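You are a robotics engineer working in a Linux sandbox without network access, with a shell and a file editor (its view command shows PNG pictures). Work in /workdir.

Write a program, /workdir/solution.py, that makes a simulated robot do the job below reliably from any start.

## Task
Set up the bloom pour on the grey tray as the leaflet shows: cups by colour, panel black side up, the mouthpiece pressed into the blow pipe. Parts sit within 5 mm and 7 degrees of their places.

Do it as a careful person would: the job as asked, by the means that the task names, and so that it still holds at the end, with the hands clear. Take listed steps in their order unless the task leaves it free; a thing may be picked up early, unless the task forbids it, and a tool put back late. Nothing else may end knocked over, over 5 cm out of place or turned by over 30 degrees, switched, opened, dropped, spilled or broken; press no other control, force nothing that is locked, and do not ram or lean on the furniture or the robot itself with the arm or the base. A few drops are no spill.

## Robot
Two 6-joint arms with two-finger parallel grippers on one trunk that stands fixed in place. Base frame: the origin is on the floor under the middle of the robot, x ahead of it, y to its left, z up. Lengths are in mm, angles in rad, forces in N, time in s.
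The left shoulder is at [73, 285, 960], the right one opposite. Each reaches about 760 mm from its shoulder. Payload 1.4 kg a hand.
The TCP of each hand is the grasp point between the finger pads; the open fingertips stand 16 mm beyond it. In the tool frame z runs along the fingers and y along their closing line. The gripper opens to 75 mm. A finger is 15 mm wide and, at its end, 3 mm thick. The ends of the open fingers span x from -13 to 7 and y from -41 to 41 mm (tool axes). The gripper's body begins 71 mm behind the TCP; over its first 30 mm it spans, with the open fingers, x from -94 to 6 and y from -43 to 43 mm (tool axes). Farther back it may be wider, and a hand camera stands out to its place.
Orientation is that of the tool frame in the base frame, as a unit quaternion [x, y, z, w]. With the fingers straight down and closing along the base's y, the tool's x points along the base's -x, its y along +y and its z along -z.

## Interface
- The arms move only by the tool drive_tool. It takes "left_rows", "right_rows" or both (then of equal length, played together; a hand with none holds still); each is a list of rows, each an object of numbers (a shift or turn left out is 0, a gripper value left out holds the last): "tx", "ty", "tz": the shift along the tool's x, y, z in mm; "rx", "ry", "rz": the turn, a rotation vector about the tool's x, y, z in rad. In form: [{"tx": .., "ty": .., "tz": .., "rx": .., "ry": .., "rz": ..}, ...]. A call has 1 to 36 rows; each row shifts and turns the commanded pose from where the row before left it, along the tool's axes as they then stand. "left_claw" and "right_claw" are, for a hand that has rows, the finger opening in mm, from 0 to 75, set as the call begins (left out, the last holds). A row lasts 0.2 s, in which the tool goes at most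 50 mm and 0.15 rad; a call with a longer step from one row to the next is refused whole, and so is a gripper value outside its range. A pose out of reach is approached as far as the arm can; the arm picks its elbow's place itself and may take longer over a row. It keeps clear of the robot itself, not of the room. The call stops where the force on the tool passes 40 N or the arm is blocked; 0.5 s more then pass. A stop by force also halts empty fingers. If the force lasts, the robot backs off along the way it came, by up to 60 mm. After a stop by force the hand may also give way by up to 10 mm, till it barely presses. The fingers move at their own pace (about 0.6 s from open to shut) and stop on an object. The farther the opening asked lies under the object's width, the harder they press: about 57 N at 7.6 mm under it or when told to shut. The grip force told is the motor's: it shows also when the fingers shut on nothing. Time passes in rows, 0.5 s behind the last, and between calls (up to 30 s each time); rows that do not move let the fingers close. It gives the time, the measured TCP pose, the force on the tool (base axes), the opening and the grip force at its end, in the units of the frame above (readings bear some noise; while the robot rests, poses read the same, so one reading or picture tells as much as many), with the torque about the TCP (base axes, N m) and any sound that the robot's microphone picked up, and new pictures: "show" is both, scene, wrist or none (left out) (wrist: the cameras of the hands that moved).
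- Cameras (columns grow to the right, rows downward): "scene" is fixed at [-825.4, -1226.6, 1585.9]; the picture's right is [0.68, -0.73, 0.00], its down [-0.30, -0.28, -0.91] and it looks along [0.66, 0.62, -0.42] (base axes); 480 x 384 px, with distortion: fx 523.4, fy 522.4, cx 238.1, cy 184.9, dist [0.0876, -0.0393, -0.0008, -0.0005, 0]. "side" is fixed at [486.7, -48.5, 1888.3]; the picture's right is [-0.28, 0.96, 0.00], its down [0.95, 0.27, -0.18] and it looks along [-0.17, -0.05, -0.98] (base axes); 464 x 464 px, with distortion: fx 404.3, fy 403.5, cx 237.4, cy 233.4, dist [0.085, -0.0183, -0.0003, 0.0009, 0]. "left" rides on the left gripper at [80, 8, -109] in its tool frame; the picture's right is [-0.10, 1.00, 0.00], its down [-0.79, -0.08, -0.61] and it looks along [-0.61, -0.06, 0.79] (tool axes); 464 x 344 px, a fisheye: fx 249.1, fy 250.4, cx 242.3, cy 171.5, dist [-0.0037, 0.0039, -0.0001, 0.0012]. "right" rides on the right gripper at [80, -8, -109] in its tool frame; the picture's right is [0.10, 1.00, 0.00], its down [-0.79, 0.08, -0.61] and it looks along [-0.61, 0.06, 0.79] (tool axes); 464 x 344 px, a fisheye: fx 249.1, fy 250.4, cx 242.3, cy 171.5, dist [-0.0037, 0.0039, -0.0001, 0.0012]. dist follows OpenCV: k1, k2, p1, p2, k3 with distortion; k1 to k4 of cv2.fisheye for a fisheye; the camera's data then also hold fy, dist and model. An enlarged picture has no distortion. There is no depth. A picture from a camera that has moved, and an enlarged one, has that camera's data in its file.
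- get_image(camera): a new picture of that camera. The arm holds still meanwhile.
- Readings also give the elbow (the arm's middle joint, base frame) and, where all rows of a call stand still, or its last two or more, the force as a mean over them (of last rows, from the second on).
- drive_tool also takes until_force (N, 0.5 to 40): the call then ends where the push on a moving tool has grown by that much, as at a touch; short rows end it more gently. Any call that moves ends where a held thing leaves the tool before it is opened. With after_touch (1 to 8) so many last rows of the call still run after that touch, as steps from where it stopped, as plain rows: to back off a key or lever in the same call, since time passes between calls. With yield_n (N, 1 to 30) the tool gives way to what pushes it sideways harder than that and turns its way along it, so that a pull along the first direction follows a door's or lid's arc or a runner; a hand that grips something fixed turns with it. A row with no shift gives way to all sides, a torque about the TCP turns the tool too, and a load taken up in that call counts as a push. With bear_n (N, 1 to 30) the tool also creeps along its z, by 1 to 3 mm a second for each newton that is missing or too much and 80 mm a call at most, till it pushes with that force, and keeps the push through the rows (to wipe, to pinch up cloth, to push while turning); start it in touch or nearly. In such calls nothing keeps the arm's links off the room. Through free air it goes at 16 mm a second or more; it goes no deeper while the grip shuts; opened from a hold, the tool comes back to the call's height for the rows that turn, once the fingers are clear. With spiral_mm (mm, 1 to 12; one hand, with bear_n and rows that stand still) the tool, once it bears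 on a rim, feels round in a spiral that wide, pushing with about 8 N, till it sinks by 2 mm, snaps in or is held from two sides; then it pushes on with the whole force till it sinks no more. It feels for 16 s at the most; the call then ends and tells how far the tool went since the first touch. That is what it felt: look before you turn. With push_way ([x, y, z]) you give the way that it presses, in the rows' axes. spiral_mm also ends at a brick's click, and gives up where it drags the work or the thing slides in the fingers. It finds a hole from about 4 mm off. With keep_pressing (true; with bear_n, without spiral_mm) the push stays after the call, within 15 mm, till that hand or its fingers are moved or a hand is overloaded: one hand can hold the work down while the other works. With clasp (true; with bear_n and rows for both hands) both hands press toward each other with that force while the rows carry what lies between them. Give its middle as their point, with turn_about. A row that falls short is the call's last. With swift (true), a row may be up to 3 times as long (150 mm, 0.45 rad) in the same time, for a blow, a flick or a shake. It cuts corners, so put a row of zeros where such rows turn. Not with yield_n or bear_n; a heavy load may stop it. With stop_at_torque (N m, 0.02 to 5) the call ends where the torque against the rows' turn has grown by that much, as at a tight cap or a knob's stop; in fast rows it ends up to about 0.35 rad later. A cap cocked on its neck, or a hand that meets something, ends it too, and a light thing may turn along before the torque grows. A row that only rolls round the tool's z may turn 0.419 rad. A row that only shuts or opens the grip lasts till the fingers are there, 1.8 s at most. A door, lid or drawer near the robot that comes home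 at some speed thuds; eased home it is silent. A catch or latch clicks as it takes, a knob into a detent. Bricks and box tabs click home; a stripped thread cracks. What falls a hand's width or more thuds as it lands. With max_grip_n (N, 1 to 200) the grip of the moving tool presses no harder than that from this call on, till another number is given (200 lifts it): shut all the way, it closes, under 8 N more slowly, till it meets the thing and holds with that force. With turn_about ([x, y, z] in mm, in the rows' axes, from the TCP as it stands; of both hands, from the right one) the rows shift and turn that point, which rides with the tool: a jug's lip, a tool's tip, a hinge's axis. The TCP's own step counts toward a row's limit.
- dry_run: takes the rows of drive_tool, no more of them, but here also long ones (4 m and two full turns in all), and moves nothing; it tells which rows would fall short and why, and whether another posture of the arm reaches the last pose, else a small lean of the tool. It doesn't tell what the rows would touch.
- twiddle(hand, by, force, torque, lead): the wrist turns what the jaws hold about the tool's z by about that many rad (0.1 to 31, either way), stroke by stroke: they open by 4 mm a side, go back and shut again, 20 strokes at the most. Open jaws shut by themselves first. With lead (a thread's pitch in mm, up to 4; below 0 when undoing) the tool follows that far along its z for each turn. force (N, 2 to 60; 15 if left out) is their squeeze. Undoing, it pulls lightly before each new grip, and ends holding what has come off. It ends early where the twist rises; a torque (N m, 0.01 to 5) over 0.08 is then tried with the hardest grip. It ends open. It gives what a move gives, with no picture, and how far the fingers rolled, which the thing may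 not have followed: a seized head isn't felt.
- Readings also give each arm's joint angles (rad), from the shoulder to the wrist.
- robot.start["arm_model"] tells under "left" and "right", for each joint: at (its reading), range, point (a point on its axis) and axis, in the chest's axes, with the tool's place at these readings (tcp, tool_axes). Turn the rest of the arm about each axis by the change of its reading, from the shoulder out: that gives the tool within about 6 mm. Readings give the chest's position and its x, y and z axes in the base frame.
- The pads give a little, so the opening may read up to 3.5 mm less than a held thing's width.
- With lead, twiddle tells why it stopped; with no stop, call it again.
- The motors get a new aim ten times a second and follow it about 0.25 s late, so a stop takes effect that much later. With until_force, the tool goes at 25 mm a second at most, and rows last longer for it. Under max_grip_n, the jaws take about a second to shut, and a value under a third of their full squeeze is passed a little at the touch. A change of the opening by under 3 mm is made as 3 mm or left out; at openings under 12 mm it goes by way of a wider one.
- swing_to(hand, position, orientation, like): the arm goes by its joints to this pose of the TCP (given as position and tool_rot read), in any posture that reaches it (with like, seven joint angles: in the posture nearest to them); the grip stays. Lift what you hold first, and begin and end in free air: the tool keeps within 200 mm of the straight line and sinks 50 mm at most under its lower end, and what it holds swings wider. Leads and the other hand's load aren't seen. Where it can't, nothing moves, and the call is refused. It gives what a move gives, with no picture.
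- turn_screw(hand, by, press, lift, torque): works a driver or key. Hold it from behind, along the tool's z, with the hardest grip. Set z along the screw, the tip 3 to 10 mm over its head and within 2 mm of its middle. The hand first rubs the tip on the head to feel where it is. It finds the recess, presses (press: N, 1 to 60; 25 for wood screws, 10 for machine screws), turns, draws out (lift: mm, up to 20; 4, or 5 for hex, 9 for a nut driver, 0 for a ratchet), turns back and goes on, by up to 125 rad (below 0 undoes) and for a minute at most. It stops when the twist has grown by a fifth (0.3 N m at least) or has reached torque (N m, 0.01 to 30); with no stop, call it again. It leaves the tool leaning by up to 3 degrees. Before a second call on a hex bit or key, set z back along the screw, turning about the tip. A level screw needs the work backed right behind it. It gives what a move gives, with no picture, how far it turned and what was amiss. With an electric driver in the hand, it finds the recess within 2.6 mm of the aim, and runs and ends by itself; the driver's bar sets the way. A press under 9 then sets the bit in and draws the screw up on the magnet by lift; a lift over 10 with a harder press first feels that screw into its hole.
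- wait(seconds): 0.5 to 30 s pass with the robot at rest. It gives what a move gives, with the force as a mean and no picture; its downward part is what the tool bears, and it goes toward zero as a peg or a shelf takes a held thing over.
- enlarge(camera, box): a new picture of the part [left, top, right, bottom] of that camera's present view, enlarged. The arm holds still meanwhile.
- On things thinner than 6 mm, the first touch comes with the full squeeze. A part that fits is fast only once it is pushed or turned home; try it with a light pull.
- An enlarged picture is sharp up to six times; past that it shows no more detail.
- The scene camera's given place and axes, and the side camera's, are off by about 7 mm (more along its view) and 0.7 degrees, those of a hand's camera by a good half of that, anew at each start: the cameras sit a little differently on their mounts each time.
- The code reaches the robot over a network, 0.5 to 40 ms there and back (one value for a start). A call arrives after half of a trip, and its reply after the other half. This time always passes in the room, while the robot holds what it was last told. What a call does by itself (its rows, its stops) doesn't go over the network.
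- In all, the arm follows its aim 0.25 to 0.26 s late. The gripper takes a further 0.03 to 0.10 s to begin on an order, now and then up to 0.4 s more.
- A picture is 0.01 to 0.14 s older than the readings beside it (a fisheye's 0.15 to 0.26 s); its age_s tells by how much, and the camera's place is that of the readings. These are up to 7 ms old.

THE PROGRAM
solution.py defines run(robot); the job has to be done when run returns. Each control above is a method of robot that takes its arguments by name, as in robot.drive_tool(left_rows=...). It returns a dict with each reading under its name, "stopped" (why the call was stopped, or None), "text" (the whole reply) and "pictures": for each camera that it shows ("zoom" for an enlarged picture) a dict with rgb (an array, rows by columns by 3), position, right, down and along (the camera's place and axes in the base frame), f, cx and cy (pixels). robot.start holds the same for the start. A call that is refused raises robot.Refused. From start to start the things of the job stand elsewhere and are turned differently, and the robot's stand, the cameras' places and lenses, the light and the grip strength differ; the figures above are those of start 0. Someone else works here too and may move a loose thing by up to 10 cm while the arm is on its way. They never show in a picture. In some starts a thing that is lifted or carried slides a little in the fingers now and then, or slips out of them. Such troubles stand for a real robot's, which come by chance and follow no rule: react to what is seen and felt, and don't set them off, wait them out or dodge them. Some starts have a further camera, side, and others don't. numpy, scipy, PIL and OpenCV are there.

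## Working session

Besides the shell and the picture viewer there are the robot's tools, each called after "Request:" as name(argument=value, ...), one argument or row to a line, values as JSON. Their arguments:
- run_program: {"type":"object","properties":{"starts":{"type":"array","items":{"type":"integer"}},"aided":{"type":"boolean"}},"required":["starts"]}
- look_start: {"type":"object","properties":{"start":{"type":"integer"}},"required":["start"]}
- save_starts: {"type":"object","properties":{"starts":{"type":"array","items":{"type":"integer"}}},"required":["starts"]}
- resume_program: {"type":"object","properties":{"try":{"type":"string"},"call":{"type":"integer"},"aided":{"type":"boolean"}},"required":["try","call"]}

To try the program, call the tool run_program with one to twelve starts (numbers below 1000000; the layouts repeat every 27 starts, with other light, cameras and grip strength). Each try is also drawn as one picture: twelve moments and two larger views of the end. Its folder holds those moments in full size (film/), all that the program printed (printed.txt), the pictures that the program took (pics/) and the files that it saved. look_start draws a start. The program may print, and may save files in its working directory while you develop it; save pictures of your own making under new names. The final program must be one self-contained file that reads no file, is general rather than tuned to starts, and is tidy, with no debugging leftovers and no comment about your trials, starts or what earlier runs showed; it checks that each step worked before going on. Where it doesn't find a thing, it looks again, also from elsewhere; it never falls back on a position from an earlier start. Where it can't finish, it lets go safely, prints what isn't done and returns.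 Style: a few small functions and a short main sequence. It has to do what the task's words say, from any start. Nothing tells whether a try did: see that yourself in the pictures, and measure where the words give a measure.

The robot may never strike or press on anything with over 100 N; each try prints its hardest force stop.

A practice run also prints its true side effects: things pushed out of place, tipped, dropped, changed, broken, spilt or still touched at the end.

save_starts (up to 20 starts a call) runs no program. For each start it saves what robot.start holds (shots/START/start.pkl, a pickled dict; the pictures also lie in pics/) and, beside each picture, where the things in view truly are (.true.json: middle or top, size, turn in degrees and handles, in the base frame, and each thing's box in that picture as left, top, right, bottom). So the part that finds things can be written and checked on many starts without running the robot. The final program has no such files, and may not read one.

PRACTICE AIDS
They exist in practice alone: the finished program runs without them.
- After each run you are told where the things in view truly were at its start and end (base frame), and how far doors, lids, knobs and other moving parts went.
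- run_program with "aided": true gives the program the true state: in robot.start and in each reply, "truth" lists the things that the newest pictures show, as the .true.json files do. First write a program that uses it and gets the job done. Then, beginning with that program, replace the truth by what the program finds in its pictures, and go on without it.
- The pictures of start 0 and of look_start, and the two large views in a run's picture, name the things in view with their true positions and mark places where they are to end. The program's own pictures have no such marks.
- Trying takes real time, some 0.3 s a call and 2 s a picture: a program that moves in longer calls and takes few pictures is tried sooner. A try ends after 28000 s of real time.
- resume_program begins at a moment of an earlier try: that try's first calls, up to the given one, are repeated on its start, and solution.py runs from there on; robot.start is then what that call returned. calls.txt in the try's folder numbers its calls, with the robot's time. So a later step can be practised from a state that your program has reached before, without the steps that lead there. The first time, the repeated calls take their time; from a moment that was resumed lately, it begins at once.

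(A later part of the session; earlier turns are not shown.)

```bash
cd /workdir && cat src/d_hand.py
```

```text
# ---------------------------------------------------------------- one arm with its gripper and camera

TRAY_GUESS = (390.0, 70.0, 729.0)
PLATFORM = Solid(box((-300, -430, 797), (162, 430, 859)))
BACKLASH = np.array([3.0, 1.0, 1.0, 1.5, 2.5, 2.7]) / 1000
TRIM_SHARES = np.array([1.5, 1.0, 1.0, 10.0, 10.0, 3.0]) / 1000
STIFFNESS, FIRMEST_PUSH = np.array([80, 80, 80, 10, 10, 10]) * 1000, 30
STRIDES = np.cumsum([3, 4, 6] + [8] * 30)
ROW_KEYS = ("tx", "ty", "tz", "rx", "ry", "rz")

# What the arm's model may be off by: joint zeros, the shoulder's place and tilt, the gripper's seat,
# the lengths of the long links, and a small part of the joint angles that changes with every move.
ZEROS, PLACE, TILT, FLANGE, STRETCH, PLAY = (slice(*span) for span in itertools.pairwise((0, 6, 9, 11, 17, 19, 25)))
MODEL_DOUBT = np.r_[0.08, 0.03, 0.03, 0.045, 0.035, 0.035, 120, 160, 20, 0.008, 0.008,
                    2, 2, 3, 0.006, 0.006, 0.006, 3, 3, np.full(6, 0.002)]


def usual_leads(angles):
    """How far (rad) an aim has to lie below or above each joint to move it against friction, which grows with its load."""
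    reach, level = np.hypot(*forward(angles)[:2, 3]) / 100, abs(np.sin(angles[1:4].sum()))
    return np.array([[-7, -5.7 * reach, -19, -11 - 8 * level, -13, -10], [7, 4.0 * reach, 13, 10 + 8 * level, 12, 10]]) / 1000


class Hand:
    """Moves the tool to true poses in the tray's frame, and learns the arm's errors from pictures."""

    def __init__(self, robot, side):
        self.robot, self.side = robot, side
        self.sign = 1 if side == "left" else -1
        self.shoulder = np.add(robot.start["chest position"], (60, 300 * self.sign, 0))
        self.errors, self.covariance = np.zeros(len(MODEL_DOUBT)), np.diag(MODEL_DOUBT ** 2)
        self.reply = robot.start
        self.aim = self.angles = self.motor_angles()
        self.leads = usual_leads(self.angles)
        picture = robot.start["pictures"][side]
        camera = shift(picture["position"] - self.shoulder)
        camera[:3, :3] = Rotation.from_matrix(np.c_[picture["right"], picture["down"], picture["along"]]).as_matrix()
        self.mount = inverse(forward(self.angles)) @ camera
        self.lens = View(picture, camera, gripper_shape(75).at(inverse(self.mount)))
        self.held, self.hold = None, None

    def motor_angles(self):
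        angles = np.delete(self.reply[f"{self.side}_joint angles"], 2) - (0, 0, 0, 0, np.pi / 2, 0)
        return angles * (-self.sign, 1, 1, 1, -self.sign, -self.sign)

    @property
    def gap(self):
        return self.reply[f"{self.side}_finger_gap"]

    @property
    def squeeze(self):
        return self.reply[f"{self.side}_grasp_force"]

    @property
    def grips(self):
        width = self.held.kind.width if self.held else np.inf
        return max(0.4, width - 6) < self.gap < width + 3 and self.squeeze > 0.4

    def false_alarm(self, stopped):
        """The robot takes a light grip for a lost one now and then."""
        return "left the tool" in stopped and self.grips

    def root(self, errors):
        tilt = errors[..., TILT]
        return shift(self.shoulder - TRAY_GUESS + errors[..., PLACE]) @ turn(0, tilt[..., 0]) @ turn(1, tilt[..., 1])

    def pose_for(self, errors):
        flange = forward(self.angles + errors[..., ZEROS] + errors[..., PLAY], errors[..., STRETCH])
        return self.root(errors) @ flange @ moved_by(errors[..., FLANGE])

    @property
    def pose(self):
        return self.pose_for(self.errors)

    @property
    def camera(self):
        return self.pose @ self.mount

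    def angles_for(self, poses):
        errors = self.errors
        flange = inverse(self.root(errors)) @ poses @ inverse(moved_by(errors[FLANGE]))
        return backward(flange, errors[STRETCH]) - errors[ZEROS] - errors[PLAY]

    def own(self, position, yaw, pitch):
        """A tool pose given from the shoulder, with y and yaw (degrees) counted away from the other arm."""
        mirrored = np.multiply(position, (1, self.sign, 1))
        return self.root(self.errors) @ shift(mirrored) @ pointing(*np.radians([yaw * self.sign, pitch]))

    @property
    def rest(self):
        return self.own((220, 0, 60), 0, 25)

    def balls(self, angles, gap):
        """Centres and radii of balls that fill the lower arm and the gripper."""
        return arm_balls(self.root(self.errors), angles + self.errors[ZEROS], gap)

    def guard_room(self, angles, gap):
        """The room (mm) before the robot's own guard would keep the arm off its platform or its shoulder."""
        centres, radii = arm_balls(np.eye(4), angles, gap)
        margins = np.where((radii > 11) & (radii < 14), 15, 9)
        margins[-len(CAMERA_BALLS):] = 2
        platform = PLATFORM.distance(centres + self.shoulder) - margins
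        shoulder = np.linalg.norm(centres - np.clip(centres, -100 * Z, 20 * Z), axis=2) - np.interp(centres[..., 2], (-65, -25), (45, 68))
        return (np.minimum(platform, shoulder) - radii).min(1)

    # -- moving

    def play(self, aims, **options):
        """Sends joint aims as rows, split where a row would be too long; returns why the robot stopped early, if it did."""
        for _ in range(3):
            steps = step_between(forward(np.array([self.aim, *aims[:-1]])), forward(np.array(aims)))
            counts = np.ceil(np.linalg.norm(steps.reshape(-1, 2, 3), axis=2) / (48, 0.14)).max(1).clip(1).astype(int)
            aims = np.vstack([np.linspace(a, b, n + 1)[1:] for a, b, n in zip([self.aim, *aims], aims, counts)])
        for first in range(0, len(aims), 36):
            part = np.vstack([self.aim, aims[first:first + 36]])
            rows = [dict(zip(ROW_KEYS, step.tolist())) for step in step_between(forward(part[:-1]), forward(part[1:]))]
            self.reply = self.robot.drive_tool(**{f"{self.side}_rows": rows}, **options)
            self.follow_readings(part)
            if stopped := self.reply["stopped"] or ("out of reach" in self.reply["text"] and "out of reach"):
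                self.aim = self.motor_angles()
                self.slacken()
                return stopped
        return None

    def slacken(self):
        """Makes the present pose the commanded one, whatever the robot has made of the command."""
        position, orientation, like = (self.reply[f"{self.side}_{name}"] for name in ("position", "tool_rot", "joint angles"))
        with contextlib.suppress(self.robot.Refused):
            angles = self.motor_angles()
            self.reply = self.robot.swing_to(hand=self.side, position=position, orientation=orientation, like=like)
            self.follow_readings(angles[None])

    def follow_readings(self, aims):
        """Takes in the new joint readings; a link trails its motor by the backlash."""
        motors, before = self.motor_angles(), self.angles
        trailing = before
        for aim in aims:
            trailing = np.clip(trailing, aim - self.leads[1], aim - self.leads[0])
        way = np.sign(aims[-1] - trailing) * (np.abs(aims - aims[-1]).max(0) > 3 * self.leads[1])
        self.angles = np.clip(np.where(way, motors - way * BACKLASH, before), motors - BACKLASH, motors + BACKLASH)
        self.aim = aims[-1]
        kept = np.exp(-np.abs(self.angles - before).sum() / 0.3)
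        scale = np.ones(len(self.errors))
        scale[PLAY] = kept
        self.errors, self.covariance = self.errors * scale, self.covariance * np.outer(scale, scale)
        self.covariance += np.diag((1 - scale ** 2) * MODEL_DOUBT ** 2)

    def move(self, *waypoints, pace=30.0, rests=3):
        """Goes along straight lines, `pace` mm a row, each joint's aim leading it by what its friction takes."""
        poses = []
        for a, b in itertools.pairwise([self.pose, *waypoints]):
            count = int(way_length(a, b) / pace) + 1
            poses.extend(between(a, b, np.arange(1, count + 1) / count))
        path = self.angles_for(np.array(poses))
        if joint_room(path).min() < min(-0.02, joint_room(self.angles) - 0.02):
            raise NoWay(f"the {self.side} arm cannot reach")
        lead, aims = self.aim - self.angles, []
        for before, angles in itertools.pairwise([self.angles, *path]):
            self.leads = usual_leads(angles)
            lead = np.clip(lead + 8 * (angles - before), *self.leads)
            aims.append(np.clip(angles + lead, JOINT_LOW, JOINT_HIGH))
        stopped = self.play(aims + aims[-1:] * rests)
        self.leads *= 0.75
        self.learn_leads(path[-1], np.abs(self.aim - self.angles) > self.leads[1])
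        return stopped

    def learn_leads(self, wanted, pushed):
        """What a pushed joint falls short or overshoots corrects its lead, up to twice the usual one."""
        side = (self.aim > self.angles).astype(int), np.arange(6)
        self.leads[side] = np.where(pushed, self.aim - wanted + 0.6 * (wanted - self.angles), self.leads[side])
        most = 2 * usual_leads(self.angles)
        self.leads = np.clip(self.leads, most * [[1], [0]], most * [[0], [1]])

    def nudge(self, angles):
        """One short step of the joints that are off."""
        off = angles - self.angles
        pushed = np.abs(off) > 0.0012
        aim = np.where(pushed, angles + np.where(off > 0, self.leads[1], self.leads[0]), self.aim).clip(JOINT_LOW, JOINT_HIGH)
        before, stopped = self.angles, self.play([aim, aim])
        stuck = pushed & (np.abs(self.angles - before) < 0.0005)
        self.leads += 0.002 * stuck * [-1 * (off < 0), off > 0]
        self.learn_leads(angles, pushed & (np.abs(off) > 0.004) | pushed & ~stuck)
        return stopped

    def trimmed(self, miss, point):
        """Joint angles that shift a point of the tool's frame a little, mostly by the wrist, whose steps are finest."""
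        nudged = carry(forward(self.angles + self.errors[ZEROS] + 1e-5 * np.eye(7, 6)), [point])[:, 0]
        slopes = (nudged[:6] - nudged[6]).T / 1e-5
        gain = slopes.T * TRIM_SHARES[:, None] ** 2
        return self.angles + gain @ np.linalg.solve(slopes @ gain + np.diag([0.05, 0.05, 2]), miss)

    def close_in(self, goal, tolerance, point):
        angles = self.angles_for(goal)
        for _ in range(7):
            stopped = self.nudge(angles)
            if stopped and "blocked" not in stopped and not self.false_alarm(stopped):
                return False
            miss = (carry(goal, [point]) - carry(self.pose, [point]))[0]
            if np.linalg.norm(miss[:2]) < tolerance and abs(miss[2]) < tolerance + 1:
                return True
            fine = np.linalg.norm(miss[:2]) < 3 and abs(miss[2]) < tolerance + 1
            angles = self.trimmed(miss, point) if fine else self.angles_for(goal)
        return np.linalg.norm(miss) < tolerance + 2

    def creep(self, goal, tolerance=3.0, point=np.zeros(3), on_the_way=3.0):
        """Goes straight in short steps, each held to the line by the readings; tells whether it got there.

        The tolerances (mm) are for a point of the tool's frame. What blocks the way feels only a few newtons.
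        """
        start, length = self.pose, way_length(self.pose, goal)
        for gone in STRIDES[STRIDES < length - 1.5]:
            if not self.close_in(between(start, goal, gone / length), on_the_way, point):
                return False
        return self.close_in(goal, tolerance, point)

    def press_home(self):
        """Pushes down harder and harder; tells whether something snapped home or has had the firmest push.

        Each joint is given just its share of the force, since any push to the side would slide the tray.
        """
        start, trim, force, snapped_at = self.pose, 0, 0, np.inf
        while force < min(FIRMEST_PUSH, snapped_at + 4) and np.linalg.norm((self.pose - start)[:2, 3]) < 6:
            force += 2
            wanted = self.angles_for(raised(start, (self.pose - start)[2, 3]))
            trim += 0.6 * (wanted - self.angles)
            levers = (forward(wanted + 1e-5 * np.eye(6)) - forward(wanted))[:, 2, 3] / 1e-5
            aim = wanted + trim - force * levers / STIFFNESS
            stopped = self.play([(self.aim + aim) / 2, aim, aim])
            if "snap" in self.reply["text"]:
                snapped_at = force
            if stopped:
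                break
        self.play([*np.linspace(self.aim, self.angles_for(raised(self.pose, 0.25 * force)), 6)[1:]])
        return snapped_at < np.inf or force == FIRMEST_PUSH

    def grip(self, opening, force=200):
        """Sets the fingers, with the arm's joints slack."""
        self.leads = 0.75 * usual_leads(self.angles)
        self.slacken()
        self.play([self.aim] * 3, max_grip_n=force, **{f"{self.side}_claw": float(opening)})

    # -- seeing

    def sees(self, points):
        """Which points of the tool's frame lie within the camera's picture."""
        self.lens.pose = self.mount
        return self.lens.holds(self.lens.pixels(points))

    def picture(self, around=None):
        """The camera's view; with points given, an enlargement of the part that shows them."""
        gripper = gripper_shape(self.gap).at(inverse(self.mount))
        if around is None:
            return View(self.robot.get_image(camera=self.side)["pictures"][self.side], self.camera, gripper)
        self.lens.pose = self.camera
        pixels = self.lens.pixels(np.asarray(around))
        half = np.clip(np.ptp(pixels, axis=0).max() / 2 + 8, 39, 170)
        middle = np.clip((pixels.min(0) + pixels.max(0)) / 2, half, self.lens.size - half - 1)
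        box = [int(round(edge)) for edge in (*(middle - half), *(middle + half))]
        return View(self.robot.enlarge(camera=self.side, box=box)["pictures"]["zoom"], self.camera, gripper)

    def find_fingers(self):
        """Measures where the camera sits on the gripper; tells whether that worked."""
        view, fingers, here = self.picture(), gripper_shape(self.gap), np.eye(4)
        view.pose, view.screens = self.mount, ()
        steps = np.array([(*offset, 0, 0, 0) for offset in itertools.product(np.arange(-15, 15.1, 1.5), repeat=3)])
        starts = steps[np.argsort(-pose_scores([view], fingers, here, steps, (), 1))[:4]]
        fit = max((Fit([view], fingers, here, doubt(4, 0.3), (), FINE[2:], start) for start in starts), key=lambda fit: fit.seen)
        if fit.good:
            self.mount = inverse(fit.pose) @ self.mount
        return fit.good

    def sensitivity(self):
        """How the tray would seem to move for each error of the model."""
        nudged = self.pose_for(self.errors + 1e-5 * np.eye(len(self.errors)))
        return step_between(np.eye(4), self.pose @ inverse(nudged)).T / 1e-5

    def learn(self, weight, pull, noise):
        """A Kalman update from what a fit tells about the tray's seeming pose."""
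        slopes = self.sensitivity()
        gain = self.covariance @ slopes.T @ np.linalg.inv(np.eye(6) + weight @ (slopes @ self.covariance @ slopes.T + noise))
        self.errors = self.errors + gain @ pull
        self.covariance = self.covariance - gain @ weight @ slopes @ self.covariance
        self.covariance = (self.covariance + self.covariance.T) / 2

    def calibrate(self, views, landmarks, others, noise):
        """Corrects the model by landmarks in views just taken; `noise` is the doubt about their places."""
        slopes = self.sensitivity()
        for view in views:
            view.pose = self.camera
        fit = best_fit(views, landmarks, np.eye(4), slopes @ self.covariance @ slopes.T + noise, others)
        if fit.good:
            self.learn(fit.weight, fit.pull, noise + np.outer(fit.step, fit.step) * 0.01)
        return fit


FIT_NOISE = doubt(0.15, 0.04)
```

```bash
cd /workdir && cat src/e_bench.py src/i_main.py
```

```text
# ---------------------------------------------------------------- the parts and the ways to grasp them

ALL_ROUND = np.radians(np.arange(0, 360, 15))


def grasps_from_above(heights, least, most, yaws=ALL_ROUND):
    """Grasps as (tool in the thing's frame, cost); the fingers close on a level line."""
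    return [(shift(height * Z) @ pointing(yaw, np.radians(pitch)), abs(pitch) / 10 + rank / 2)
            for rank, height in enumerate(heights) for pitch in range(least, most + 1, 10) for yaw in yaws]


def grasps_at_rim():
    """The panel by its faces, near either end, with the rim well short of the palm."""
    grasps, rim = [], spokes(120) * (75, 110, 1)
    for end, angle, skew, roll in itertools.product((90, 270), range(-30, 51, 10), range(-40, 31, 10), (-90, 90)):
        point = (62, 96, 0) * turn(2, np.radians(end + angle))[:3, 0]
        inward = np.arctan2(-point[1], -point[0]) + np.radians(skew)
        tool = shift(point + 3 * Z) @ pointing(inward, np.pi / 2) @ turn(2, np.radians(roll))
        x, _, z = carry(inverse(tool), rim).T
        if z[(x < 7) & (x > finger_back(z))].min() > -28 and z[(x < 8) & (x > -94)].min() > -42:
            grasps.append((tool, (abs(angle) + abs(skew)) / 20))
    return grasps


def straight_postures(tools, on_tray):
    """Postures as (tools where the fingers shut or open, tools where they come and go, cost)."""
    return [(tools, tools, 0)]


def tipped_postures(tools, on_tray):
    """The hand comes in steeply, and its lower finger tips the panel over the far edge of what it lies on."""
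    ahead = turn(2, np.arctan2(tools[:, 1, 2], tools[:, 0, 2]))
    hinge, rim = ahead @ shift((80 if on_tray else 42) * X), shift(tools[:, :3, 3]) @ ahead @ shift(-20 * X)
    return [(hinge @ turn(1, np.radians(tip)) @ inverse(hinge) @ tools,
             rim @ shift(-10 * Z) @ turn(1, np.radians(tip + steeper)) @ shift(37.5 * Z) @ inverse(rim) @ tools, tip / 4)
            for tip, steeper in ((8, 4), (12, 10), (15, 4), (15, 11), (18, 4), (18, 10), (21, 4), (21, 11))]


@dataclass(eq=False)
class Kind:
    """`lift` frees it from its holder, `back` frees the fingers from it, `spins` counts its equal turns."""
    name: str
    count: int
    shape: Shape
    grasps: list
    width: float
    opening: float
    release: float
    force: float
    lift: float
    back: float
    spins: int
    holder: Shape = None
    postures: object = straight_postures

    def __post_init__(self):
        self.tools, self.costs = (np.array(column) for column in zip(*self.grasps))
        self.corners = np.vstack([solid.corners for solid in self.shape.solids])
        self.skin = np.vstack([self.shape.outline(eye)[::6, POINT] for eye in 900 * (np.eye(3) + 0.1)])
        self.wobble = 2.5 if self.holder and self.postures is not tipped_postures else 0.3


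def round_holder(radius, top):
    return Shape().body(lathe((radius, 0), (radius, top)), ANY)


CUP = Kind("cup", 5, cup_shape(), grasps_from_above([44, 52], -20, 50), 50, 68, 62, 20, 35, 45, 2)
BOTTLE = Kind("bottle", 1, bottle_shape(), grasps_from_above([42], -20, 50), 28, 56, 46, 15, 35, 60, 8)
POT = Kind("pot", 3, pot_shape(), grasps_from_above([56], -10, 40), 64.8, 75, 75, 1.2, 35, 35, 8)
PANEL = Kind("panel", 1, panel_shape(), grasps_at_rim(), 6, 75, 75, 200, 35, 45, 2,
             Shape().body(box((-50, -45, -55), (50, 45, 0))), tipped_postures)
STICK = Kind("stick", 5, stick_shape(), grasps_from_above([100, 88, 110, 119], 0, 70, (0, np.pi)), 2, 22, 16, 200, 45, 70, 2,
             stick_holder_shape())
PIPE = Kind("pipe", 1, pipe_shape(), grasps_from_above([137], 0, 60), 23, 44, 38, 15, 52, 45, 8, round_holder(15, 36))
MOUTHPIECE = Kind("mouthpiece", 1, mouthpiece_shape(), grasps_from_above([62], 0, 60), 11.6, 32, 26, 200, 47, 55, 8,
                  round_holder(13.7, 31))
KINDS = (POT, CUP, BOTTLE, PANEL, PIPE, STICK, MOUTHPIECE)


class Thing:
    def __init__(self, kind, pose):
        self.kind, self.shape, self.paint, self.place = kind, kind.shape, None, None
        self.steady, self.shunned = True, np.zeros((2, len(kind.tools)))
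        self.put(pose)

    def put(self, pose):
        self.pose, self.solids = pose, self.shape.at(pose)

    def __str__(self):
        return f"{self.paint} {self.kind.name}" if self.paint else self.kind.name


@dataclass(eq=False)
class Place:
    """Where a thing is to rest, on the tray or in a `base`; it goes `depth` deep into what holds it.

    `leeway` lists slightly different poses that the place also takes, which can be spent on reach.
    """
    offset: np.ndarray
    depth: float = 0.0
    tolerance: float = 1.5
    base: Thing = None
    paint: str = None
    snaps: bool = False
    leeway: tuple = ()

    @property
    def pose(self):
        return self.offset if self.base is None else self.base.pose @ self.offset


# ---------------------------------------------------------------- the bench, and free ways over it

BOARD = np.array([175.0, 415.0, 0.0])
AMPLE, TIGHT = 16.0, 1.0


def over_tray(points):
    return (np.abs(points[..., :2]) < (150, 165)).all(-1)


def surroundings():
    """The board, the side wall, the post, the leaflet with the shelf behind it, and the cloths."""
    boxes = [((-200, -900, -60), (600, 900, 0)), ((-600, 440, -60), (600, 600, 900)), ((50, -500, 0), (100, -451, 900)),
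             ((210, 215, 0), (500, 440, 95)), ((265, -500, 0), (500, -200, 95))]
    leaflet = [(x, y, z) for x, z in ((212, 0), (212, 10), (420, 370), (600, 370), (600, 0)) for y in (-215, 215)]
    return [Solid(box(*corners)) for corners in boxes] + [Solid(np.array(leaflet, float))]


class Bench:
    """What is known of the things and obstacles, and the two hands that work among them."""

    def __init__(self, hands):
        self.hands, self.things = hands, []
        self.marks, raised_parts = tray_shape()
        self.fixtures, self.room = list(raised_parts.solids), surroundings()
        self.holders, self.homes = [], {kind: [] for kind in KINDS}
        self.unexplored = [Solid(box(-BOARD, BOARD + 140 * Z))]
        self.random = np.random.default_rng(0)

    def add(self, thing):
        self.things.append(thing)
        if thing.kind.holder:
            self.holders += thing.kind.holder.at(thing.pose)
        self.homes[thing.kind].append(thing.pose)

    def follow_loads(self):
        for hand in self.hands:
            if hand.held:
                hand.held.put(hand.pose @ hand.hold)

    def all(self, kind):
        return [thing for thing in self.things if thing.kind is kind]

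    def other(self, hand):
        return next(each for each in self.hands if each is not hand)

    def solids(self, *without):
        things = [thing for thing in self.things if thing not in without]
        return [solid for thing in things for solid in thing.solids] + self.holders

    def robot_parts(self, hand):
        """The other arm and the platform that carries both."""
        other = self.other(hand)
        centres, radii = other.balls(other.angles, other.gap)
        other_arm = Solid((centres[:, None] + (radii[:, None, None] + 15) * np.vstack([np.eye(3), -np.eye(3)])).reshape(-1, 3))
        return [other_arm, PLATFORM.at(hand.root(hand.errors) @ shift(-hand.shoulder))]

    def obstacles(self, hand, *without):
        return self.solids(*without) + self.fixtures + self.room + self.unexplored + self.robot_parts(hand)

    def slack(self, hand, poses, gap, obstacles, load=None):
        """The room (mm) that each tool pose leaves to obstacles and to the limits of the joints."""
        angles = hand.angles_for(poses)
        slack = np.minimum(AMPLE, 70 * joint_room(angles))
        reachable = slack > -3
        if not reachable.any():
            return slack
        centres, radii = hand.balls(angles[reachable], gap)
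        radii = radii + np.clip(radii - 8, 0, 3)
        if load is not None:
            centres, radii = np.hstack([centres, carry(poses[reachable], load)]), np.r_[radii, np.zeros(len(load))]
        free = np.full(centres.shape[:2], AMPLE)
        low, high = centres - (radii + AMPLE)[:, None], centres + (radii + AMPLE)[:, None]
        lowest, highest = low.min(1), high.max(1)
        for solid in obstacles:
            rows = np.flatnonzero(((lowest < solid.high) & (highest > solid.low)).all(1))
            if len(rows):
                row, ball = np.nonzero(((low[rows] < solid.high) & (high[rows] > solid.low)).all(2))
                near = rows[row], ball
                free[near] = np.minimum(free[near], solid.distance(centres[near]) - radii[ball])
        slack[reachable] = np.minimum.reduce([slack[reachable], hand.guard_room(angles[reachable], gap), free.min(1)])
        return slack

    def stations(self, hand, ends):
        """Poses that a way between two ends may pass through, none tilted otherwise than the ends."""
        poses = [raised(end, height) for end in ends for height in (30, 70, 120)]
        root, swings = hand.root(hand.errors), hand.angles_for(ends)[:, 0]
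        for k in range(80):
            end, swing = ends[k % 2], self.random.uniform(swings.min() - 0.2, swings.max() + 0.2)
            far = turn(2, swing - swings[k % 2] + self.random.normal(0, 0.7)) @ end
            far[:3, 3] = (root @ turn(2, swing) @ shift((self.random.uniform(220, 560), 0, self.random.uniform(-110, 60))))[:3, 3]
            near = turn(2, self.random.normal(0, 0.25)) @ end
            near[:3, 3] = 0.9 * end[:3, 3] + 0.1 * root[:3, 3] + self.random.normal((0, 0, 20), 30)
            poses += [far, near]
        return np.array(poses)

    def route(self, *trip):
        """A way with as much room as can be found; empty if there is none."""
        return next(filter(None, (self.route_with(room, *trip) for room in (13, 10, 7))), [])

    def route_with(self, room, hand, start, goal, gap, thing=None, hold=None):
        """The shortest way through random stations that leaves so much room (mm), except near its ends."""
        load = None if thing is None else carry(hold, thing.kind.skin)
        obstacles, ends = self.obstacles(hand, thing), np.array([start, goal])
        at_ends = self.slack(hand, ends, gap, obstacles, load)

        def free(poses):
            away = np.linalg.norm(poses[:, None, :3, 3] - ends[:, :3, 3], axis=2)
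            wanted = np.minimum((at_ends + 0.1 * away).min(1) - 1, room)
            return self.slack(hand, poses, gap, obstacles, load) >= wanted

        def passable(a, b):
            poses = between(nodes[a], nodes[b], np.linspace(0, 1, int(lengths[a, b] / 14) + 2))
            return np.abs(np.diff(hand.angles_for(poses), axis=0)).max() < 0.4 and free(poses).all()

        stations = self.stations(hand, ends)
        nodes = np.vstack([ends, stations[free(stations)][:50]])
        steps = step_between(nodes[:, None], nodes[None])
        lengths = np.linalg.norm(steps[..., :3], axis=2) + 150 * np.linalg.norm(steps[..., 3:], axis=2) + 20
        checked = set()
        while (before := dijkstra(lengths, indices=0, return_predecessors=True)[1])[1] >= 0:
            way = [1]
            while way[0]:
                way.insert(0, before[way[0]])
            blocked = next((leg for leg in itertools.pairwise(way) if leg not in checked and not (checked.add(leg) or passable(*leg))), None)
            if blocked is None:
                return list(nodes[way[1:]])
            lengths[blocked] = lengths[blocked[::-1]] = np.inf
        return []

    def travel(self, hand, goal, **options):
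        for _ in range(6):
            if way := self.route(hand, hand.pose, goal, hand.gap, hand.held, hand.hold):
                stopped = hand.move(*way, **options)
                if not stopped:
                    return
                if not hand.false_alarm(stopped):
                    raise (NoWay if stopped == "out of reach" else Trouble)(f"the {hand.side} arm was stopped: {stopped}")
        raise NoWay(f"the {hand.side} arm finds no free way")

    def park(self, hand):
        if apart(hand.pose, hand.rest) > 25:
            self.travel(hand, hand.rest, rests=0)
# ---------------------------------------------------------------- the job

def leaflet_steps(bench):
    """Each kind of part with its places, in the order of the leaflet."""
    pipe, = bench.all(PIPE)
    return [(CUP, [Place(shift(at), 15, paint=paint) for paint, at in RINGS.items()]),
            (BOTTLE, [Place(shift(BOTTLE_RING), 16.5, 0.7)]),
            (POT, [Place(shift(at), 10) for at in DISCS]),
            (PANEL, [Place(shift(PANEL_PLACE), 0, 0.75, leeway=turn(2, np.radians([-2.5, 2.5])))]),
            (STICK, [slot_of(cup) for cup in bench.all(CUP)]),
            (PIPE, [Place(shift(SOCKET), 40, 0.8)]),
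            (MOUTHPIECE, [Place(shift(128 * Z), 18, 0.6, pipe, snaps=True)])]


def inspect(bench):
    """Looks over the tray from both sides, and finds anew what is not where it was put."""
    views = []
    for hand in bench.hands:
        views += [look_over(bench, hand, (x, 50 * hand.sign), 90, views) for x in (-50, 80)]
        bench.park(hand)
    refit(bench, views, *bench.all(PANEL))
    for thing in [thing for thing in bench.things if is_gone(bench, views, thing)]:
        relocate(bench, thing)


def not_done(bench):
    """The kinds of parts that do not yet fill their places."""
    if bench.unexplored and not bench.all(PIPE):
        return KINDS
    return [kind for kind, places in leaflet_steps(bench) if empty(bench, kind, places)]


def give_up(bench):
    """Sets down what a hand still holds, as far as that goes, and takes both hands away."""
    for hand in bench.hands:
        with contextlib.suppress(Trouble, Lost, hand.robot.Refused):
            if hand.held:
                hand.move(raised(hand.pose, -outline_points(hand.held)[:, 2].min()), pace=4)
                hand.held = None
                hand.grip(75)
            bench.park(hand)


def run(robot):
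    bench = Bench([Hand(robot, side) for side in ("left", "right")])
    try:
        for hand in reversed(bench.hands):
            hand.move(hand.rest, rests=0)
        survey(bench)
        for _ in range(3):
            for kind, places in leaflet_steps(bench):
                fill(bench, kind, places)
            inspect(bench)
            if not not_done(bench):
                print("The bloom pour is set up.")
                return
    except (Trouble, Lost, robot.Refused) as trouble:
        print("Giving up:", trouble)
        give_up(bench)
    print("Not done:", ", ".join(kind.name for kind in not_done(bench)))
```

```bash
cd /workdir && cat src/c_vision.py src/g_plan.py
```

```text
# ---------------------------------------------------------------- fitting outlines to pictures

FINE, WIDE = (3.0, 2.0, 1.2, 0.8, 0.5, 0.4), (8.0, 6.0, 4.0, 3.0, 2.0, 1.2, 0.8, 0.5)


class View:
    """A picture, its lens, the camera's pose, and in the camera's frame the robot's parts that screen it."""

    def __init__(self, picture, pose, screens=()):
        self.screens = screens
        self.rgb = picture["rgb"]
        self.images = {}
        self.focal = np.array([picture["f"], picture.get("fy", picture["f"])])
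        self.middle = np.array([picture["cx"], picture["cy"]])
        self.fisheye = picture["dist"] if picture.get("model") == "fisheye" else None
        self.size = np.array(self.rgb.shape[1::-1])
        self.pose = pose

    def pixels(self, points):
        local = (points - self.pose[:3, 3]) @ self.pose[:3, :3]
        if self.fisheye is None:
            scale = 1 / np.maximum(local[..., 2], 1e-3)
        else:
            radius = np.hypot(local[..., 0], local[..., 1]) + 1e-9
            angle = np.arctan2(radius, local[..., 2])
            scale = angle * np.polyval([*self.fisheye[::-1], 1], angle ** 2) / radius
        return local[..., :2] * scale[..., None] * self.focal + self.middle

    def scale(self, points):
        """Pixels for each mm at these points."""
        return self.focal[0] / np.median(np.linalg.norm(points - self.pose[:3, 3], axis=1))

    def holds(self, pixels, border=3):
        return ((pixels > border) & (pixels < self.size - 1 - border)).all(-1)

    def shows(self, points, border=3):
        screened = hidden(carry(inverse(self.pose), points), np.zeros(3), self.screens, 1.0)
        return self.holds(self.pixels(points), border) & ~screened

    def colours(self, pixels, blur=1.15):
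        if blur not in self.images:
            self.images[blur] = cv2.GaussianBlur(self.rgb.astype(np.float32), (0, 0), 0.6 * blur)
        grid = np.clip(pixels, -9, 2000).astype(np.float32).reshape(-1, pixels.shape[-2], 2)
        parts = [cv2.remap(self.images[blur], grid[k:k + 30000], None, cv2.INTER_LINEAR, borderMode=cv2.BORDER_REPLICATE)
                 for k in range(0, len(grid), 30000)]
        return np.concatenate(parts).reshape(pixels.shape[:-1] + (3,))

    def trace(self, edges):
        """Pixels of edge points and the directions across the edges, pointing out of the thing."""
        points = edges[..., POINT]
        pixels = self.pixels(points)
        along = unit(self.pixels(points + 0.1 * edges[..., ALONG]) - pixels)
        across = along[..., ::-1] * (1, -1)
        outward = self.pixels(points + 0.1 * edges[..., OUTWARD]) - pixels
        return pixels, across * np.where((across * outward).sum(-1, keepdims=True) < 0, -1, 1)

    def find_edges(self, edges, spread):
        """For each edge point: the offset (px) of the likeliest edge in the picture, and whether there is one."""
        pixels, across = self.trace(edges)
        reach = int(2.5 * spread) + 2
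        offsets = np.arange(-reach, reach + 0.1, 0.5)
        line = pixels[:, None] + offsets[:, None] * across[:, None]
        beside = across[:, None, ::-1] * (1, -1)
        profile = sum(self.colours(line + k * beside) for k in (-1, 0, 1)) / 3
        step = contrast(profile[:, :-2] - profile[:, 2:], edges[:, None, TONE])
        low, mid, high = step[:, :-2], step[:, 1:-1], step[:, 2:]
        merit = np.where((mid >= low) & (mid > high) & (mid > FAINTEST_EDGE), mid, 0) ** 0.5
        merit = merit * np.exp(-0.5 * (offsets[2:-2] / spread) ** 2)
        best = (np.arange(len(edges)), merit.argmax(1))
        fine = 0.25 * (low - high)[best] / np.minimum((low - 2 * mid + high)[best], -1e-6)
        found = merit[best] > 0
        return np.where(found, offsets[2:-2][best[1]] + fine, 0), found, across


FAINTEST_EDGE = 2.0


def contrast(difference, tone):
    """A colour step in the expected sense, or its plain size where no sense is expected."""
    return np.where(tone.any(-1), (difference * tone).sum(-1), np.linalg.norm(difference, axis=-1) / 1.7)


def hidden(points, eye, solids, margin):
    """Which points have one of the solids between them and the eye."""
    blocked = np.zeros(len(points), bool)
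    balls = np.array([solid.ball for solid in solids]).reshape(-1, 4) - (*eye, -2)
    passing = (balls[:, :3] ** 2).sum(1) - (unit(points - eye) @ balls[:, :3].T) ** 2 < balls[:, 3] ** 2
    for solid, near in zip(solids, passing.T):
        if near.any():
            start = points[near] @ solid.planes[:, :3].T + solid.planes[:, 3] - margin
            slope = solid.planes @ np.r_[eye, 1] - margin - start
            cut = -start / np.where(np.abs(slope) < 1e-9, 1e-9, slope)
            enter, leave = np.where(slope < 0, cut, 0).max(1), np.where(slope >= 0, cut, 1).min(1)
            blocked[near] |= np.maximum(enter, 0) < leave
    return blocked


def visible_edges(view, shape, pose, others):
    """The shape's edges that this view should show, in the shape's own frame."""
    eye = (inverse(pose) @ view.pose)[:3, 3]
    edges = shape.outline(eye)
    edges = edges[view.shows(carry(pose, edges[:, POINT]))]
    edges = edges[~hidden(edges[:, POINT], eye, shape.solids, -0.4)]
    return edges[~hidden(carry(pose, edges[:, POINT]), view.pose[:3, 3], others, 0.8)]


class Fit:
    """Moves a shape from a guessed pose until its outline lies on the edges in the views.

    `doubt` is the covariance of the guess in the shape's frame; `others` are solids that may hide it.
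    The result holds the pose, the share of the outline that was seen, and what the edges tell.
    """

    def __init__(self, views, shape, guess, doubt, others=(), spreads=FINE, start=np.zeros(6)):
        self.pose, self.step = guess @ moved_by(start), start
        prior = np.linalg.inv(doubt)
        for count, spread in enumerate(spreads):
            if count % 2 == 0:
                outlines = [visible_edges(view, shape, self.pose, others) for view in views]
            rows = [self.measure(view, edges, guess, spread) for view, edges in zip(views, outlines) if len(edges)]
            if not rows:
                self.expected = self.seen = self.share = 0
                return
            slopes, offsets, found, widths = (np.concatenate(part) for part in zip(*rows))
            offsets = offsets + slopes @ self.step
            for _ in range(4):
                trust = found / (1 + ((offsets - slopes @ self.step) / widths) ** 2) ** 2
                weighted = slopes.T * trust / (1 + 3 * widths ** 2)
                self.weight, self.pull = weighted @ slopes, weighted @ offsets
                self.step = np.linalg.solve(self.weight + prior, self.pull)
            self.pose = guess @ moved_by(self.step)
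        self.expected, self.seen = len(trust), int((trust > 0.25).sum())
        self.share = self.seen / self.expected

    @property
    def good(self):
        return self.seen > 20 and self.share > 0.5

    @property
    def refuted(self):
        return self.expected > 70 and self.share < 0.35

    def measure(self, view, edges, guess, spread):
        points = carry(self.pose, edges[:, POINT])
        width = max(1.0, spread * view.scale(points))
        offsets, found, across = view.find_edges(placed(edges, self.pose), width)
        nudged = guess @ moved_by(self.step + 1e-4 * np.eye(6))
        slopes = ((view.pixels(carry(nudged, edges[:, POINT])) - view.pixels(points)) * across).sum(-1).T / 1e-4
        return slopes, offsets, found, np.full(len(edges), 0.7 * width)


def doubt(shifts, turns):
    """A covariance from standard deviations in mm and degrees."""
    return np.diag(np.r_[np.broadcast_to(shifts, 3), np.radians(np.broadcast_to(turns, 3))] ** 2)


def match_scores(view, edges, blur, offsets=np.zeros((1, 3))):
    """How well placed edges match the picture, summed over each set of edges or for each offset; `blur` in px."""
    across = blur * view.trace(edges)[1]
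    pixels = view.pixels(edges[..., POINT] + offsets[:, None])
    step, drift = (contrast(view.colours(pixels - way, blur) - view.colours(pixels + way, blur), edges[..., TONE])
                   for way in (across, across[..., ::-1] * (1, -1)))
    return ((step - np.abs(drift)) / (np.hypot(step, drift) + 8) * view.holds(pixels)).sum(-1)


def pose_scores(views, shape, pose, steps, others, grain):
    """How well the shape matches at each step from the pose, judged with a blur of `grain` mm."""
    scores = np.zeros(len(steps))
    for view in views:
        edges = visible_edges(view, shape, pose, others)
        if len(edges):
            sparse = edges[::len(edges) // 90 + 1]
            blur = max(1.2, round(grain * view.scale(carry(pose, sparse[:, POINT]))))
            scores += match_scores(view, placed(sparse, pose @ moved_by(steps)), blur) * len(edges) / len(sparse)
    return scores


def best_fit(views, shape, guess, spread, others):
    """A fit near the guess or, where that is poor, a clearly better one from the best of many poses farther off."""
    fits = [Fit(views, shape, guess, spread, others)]
    if fits[0].share < 0.7 and fits[0].expected > 20:
        steps = np.random.default_rng(0).multivariate_normal(np.zeros(6), 6 * spread, 2500)
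        for start in steps[np.argsort(-pose_scores(views, shape, guess, steps, others, 2.5))[:3]]:
            fits.append(Fit(views, shape, guess, 6 * spread, others, start=start))
    return max(fits, key=lambda each: each.seen * each.share * (1.3 if each is fits[0] else 1))


def grid_offsets(half_x, half_y, step):
    x, y = np.meshgrid(np.arange(-half_x, half_x + 0.1, step), np.arange(-half_y, half_y + 0.1, step))
    return np.stack([x.ravel(), y.ravel(), 0 * x.ravel()], 1)


# ---------------------------------------------------------------- choosing hands and grasps

HOVER = 16.0
EASY, SECOND_LEG, LEEWAY_COST, BLIND_COST = 22.0, 6.0, 3.0, 1.5


@dataclass
class Stances:
    """For each grasp of a kind, relative to the resting thing: where the fingers shut or open, and where they pass."""
    costs: np.ndarray
    tools: np.ndarray
    entries: np.ndarray


def stances(bench, hand, thing, rest, lyings, gap, height):
    """For each grasp the best posture at a thing that rests in one of the `lyings`; the cost is infinite where room lacks."""
    kind = thing.kind
    variants = [(lying @ tools, lying @ entries, cost + more) for lying, more in lyings
                for tools, entries, cost in kind.postures(kind.tools, over_tray(rest[:3, 3]))]
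    tools, entries, extra = (np.array(column) for column in zip(*variants))
    obstacles, slack = bench.obstacles(hand, thing), np.full(tools.shape[:2], AMPLE)
    passing = [rest @ entries @ shift(-share * kind.back * Z) for share in (1, 0.5, 0)]
    for poses in [rest @ tools, raised(rest @ tools, height), raised(rest @ tools, height / 2), *passing]:
        left = slack >= TIGHT
        slack[left] = np.minimum(slack[left], bench.slack(hand, poses[left], gap, obstacles))
    costs = np.where(slack >= TIGHT, 60 / (np.abs(slack) + 2), np.inf) + extra[:, None]
    costs += 0.5 * np.abs(hand.angles_for(rest @ tools)[..., 5]) + BLIND_COST * ~hand.sees(inverse(kind.tools)[:, :3, 3])
    best = costs.argmin(0), np.arange(len(kind.tools))
    return Stances(costs[best], tools[best], entries[best])


def taking(bench, thing, rest):
    kind = thing.kind
    return {hand: stances(bench, hand, thing, rest, [(np.eye(4), 0)], kind.opening, kind.lift) for hand in bench.hands}


def leaving(bench, thing, place):
    kind = thing.kind
    spins = turn(2, np.arange(kind.spins) * 2 * np.pi / kind.spins)
    lyings = [(spin, 0) for spin in spins] + [(play @ spin, LEEWAY_COST) for play in place.leeway for spin in spins]
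    return {hand: stances(bench, hand, thing, place.pose, lyings, kind.release, place.depth + HOVER) for hand in bench.hands}


class Leg:
    """One hand takes a thing from a resting pose and brings it to a place, by the best grasp not ruled out."""

    def __init__(self, thing, rest, place, starts, ends):
        self.thing, self.rest, self.place, self.starts, self.ends = thing, rest, place, starts, ends
        self.costs = np.array([starts[hand].costs + ends[hand].costs + thing.kind.costs for hand in starts]) + thing.shunned
        self.select()

    def select(self):
        side, grasp = self.choice = np.unravel_index(self.costs.argmin(), self.costs.shape)
        self.cost, self.hand, self.grasp = self.costs.min(), list(self.starts)[side], self.thing.kind.tools[grasp]
        start, end = self.starts[self.hand], self.ends[self.hand]
        self.take, self.come, self.leave, self.go = (poses[grasp] for poses in (start.tools, start.entries, end.tools, end.entries))

    def undone(self):
        """The leg that puts the thing back where it was taken."""
        leg = copy.copy(self)
        leg.place, leg.leave, leg.go = Place(self.rest, self.thing.kind.lift - HOVER, 1.0), self.take, self.come
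        return leg

    def has_route(self, bench):
        """Tells whether the thing can be carried so; if not, the next best grasp is selected."""
        kind = self.thing.kind
        lifted, above = raised(self.rest @ self.take, kind.lift), raised(self.place.pose @ self.leave, self.place.depth + HOVER)
        if bench.route(self.hand, lifted, above, kind.width, self.thing, inverse(self.grasp)):
            return True
        self.costs[self.choice] = np.inf
        self.select()
        return False


def total(legs):
    return sum(leg.cost + SECOND_LEG for leg in legs) - SECOND_LEG


def slot_of(cup):
    slants = [shift(25 * Z) @ turn(0, tilt) @ turn(2, twist) @ shift(-25 * Z) for tilt in (-0.04, 0.04) for twist in (-0.06, 0.06)]
    return Place(shift(3 * Z) @ turn(2, np.pi / 2), 47, 0.8, cup, leeway=slants)


def stops(bench, thing, place):
    """Places where the thing may be put down on its way, to be taken anew."""
    if thing.kind is STICK:
        taken = np.array([place.pose] + [stick.pose for stick in bench.all(STICK)])[:, :3, 3]
        slots = [Place(home, 30, 0.4) for home in bench.homes[STICK]] + [slot_of(cup) for cup in bench.all(CUP)]
        return [slot for slot in slots if np.linalg.norm(taken - slot.pose[:3, 3], axis=1).min() > 15]
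    if thing.kind is PANEL:
        return [Place(place.pose @ shift(x * X) @ turn(2, yaw)) for x in (0, 30) for yaw in (-0.3, 0.0, 0.4)]
    spots = grid_offsets(140, 375, 25)
    spots[:, 2] = FLOOR * over_tray(spots)
    room = np.min([solid.distance(spots + 6 * Z) for solid in bench.solids(thing) + bench.fixtures], 0)
    spots = bench.random.permutation(spots[room > np.abs(thing.kind.corners[:, :2]).max() + 8])
    return [] if thing.kind.holder else [Place(shift(spot) @ turn(2, bench.random.uniform(0, np.pi))) for spot in spots[:24]]


def choose(bench, pairs):
    """The easiest way, as one or two legs, to bring one of the things to its place; empty if there is none."""
    starts = {thing: taking(bench, thing, thing.pose) for thing in dict(pairs)}
    ends = {pair: leaving(bench, *pair) for pair in pairs}
    ways = [[Leg(thing, thing.pose, place, starts[thing], ends[thing, place])] for thing, place in pairs]
    detours = ([Leg(thing, thing.pose, stop, starts[thing], leaving(bench, thing, stop)),
                Leg(thing, stop.pose, place, taking(bench, thing, stop.pose), ends[thing, place])]
               for thing, place in pairs for stop in stops(bench, thing, place))
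    for _ in range(30):
        if min(map(total, ways)) > EASY:
            ways.extend(detours)
        way = min(ways, key=total)
        if np.isinf(total(way)):
            break
        if all(leg.has_route(bench) for leg in way):
            return way
    return []
```

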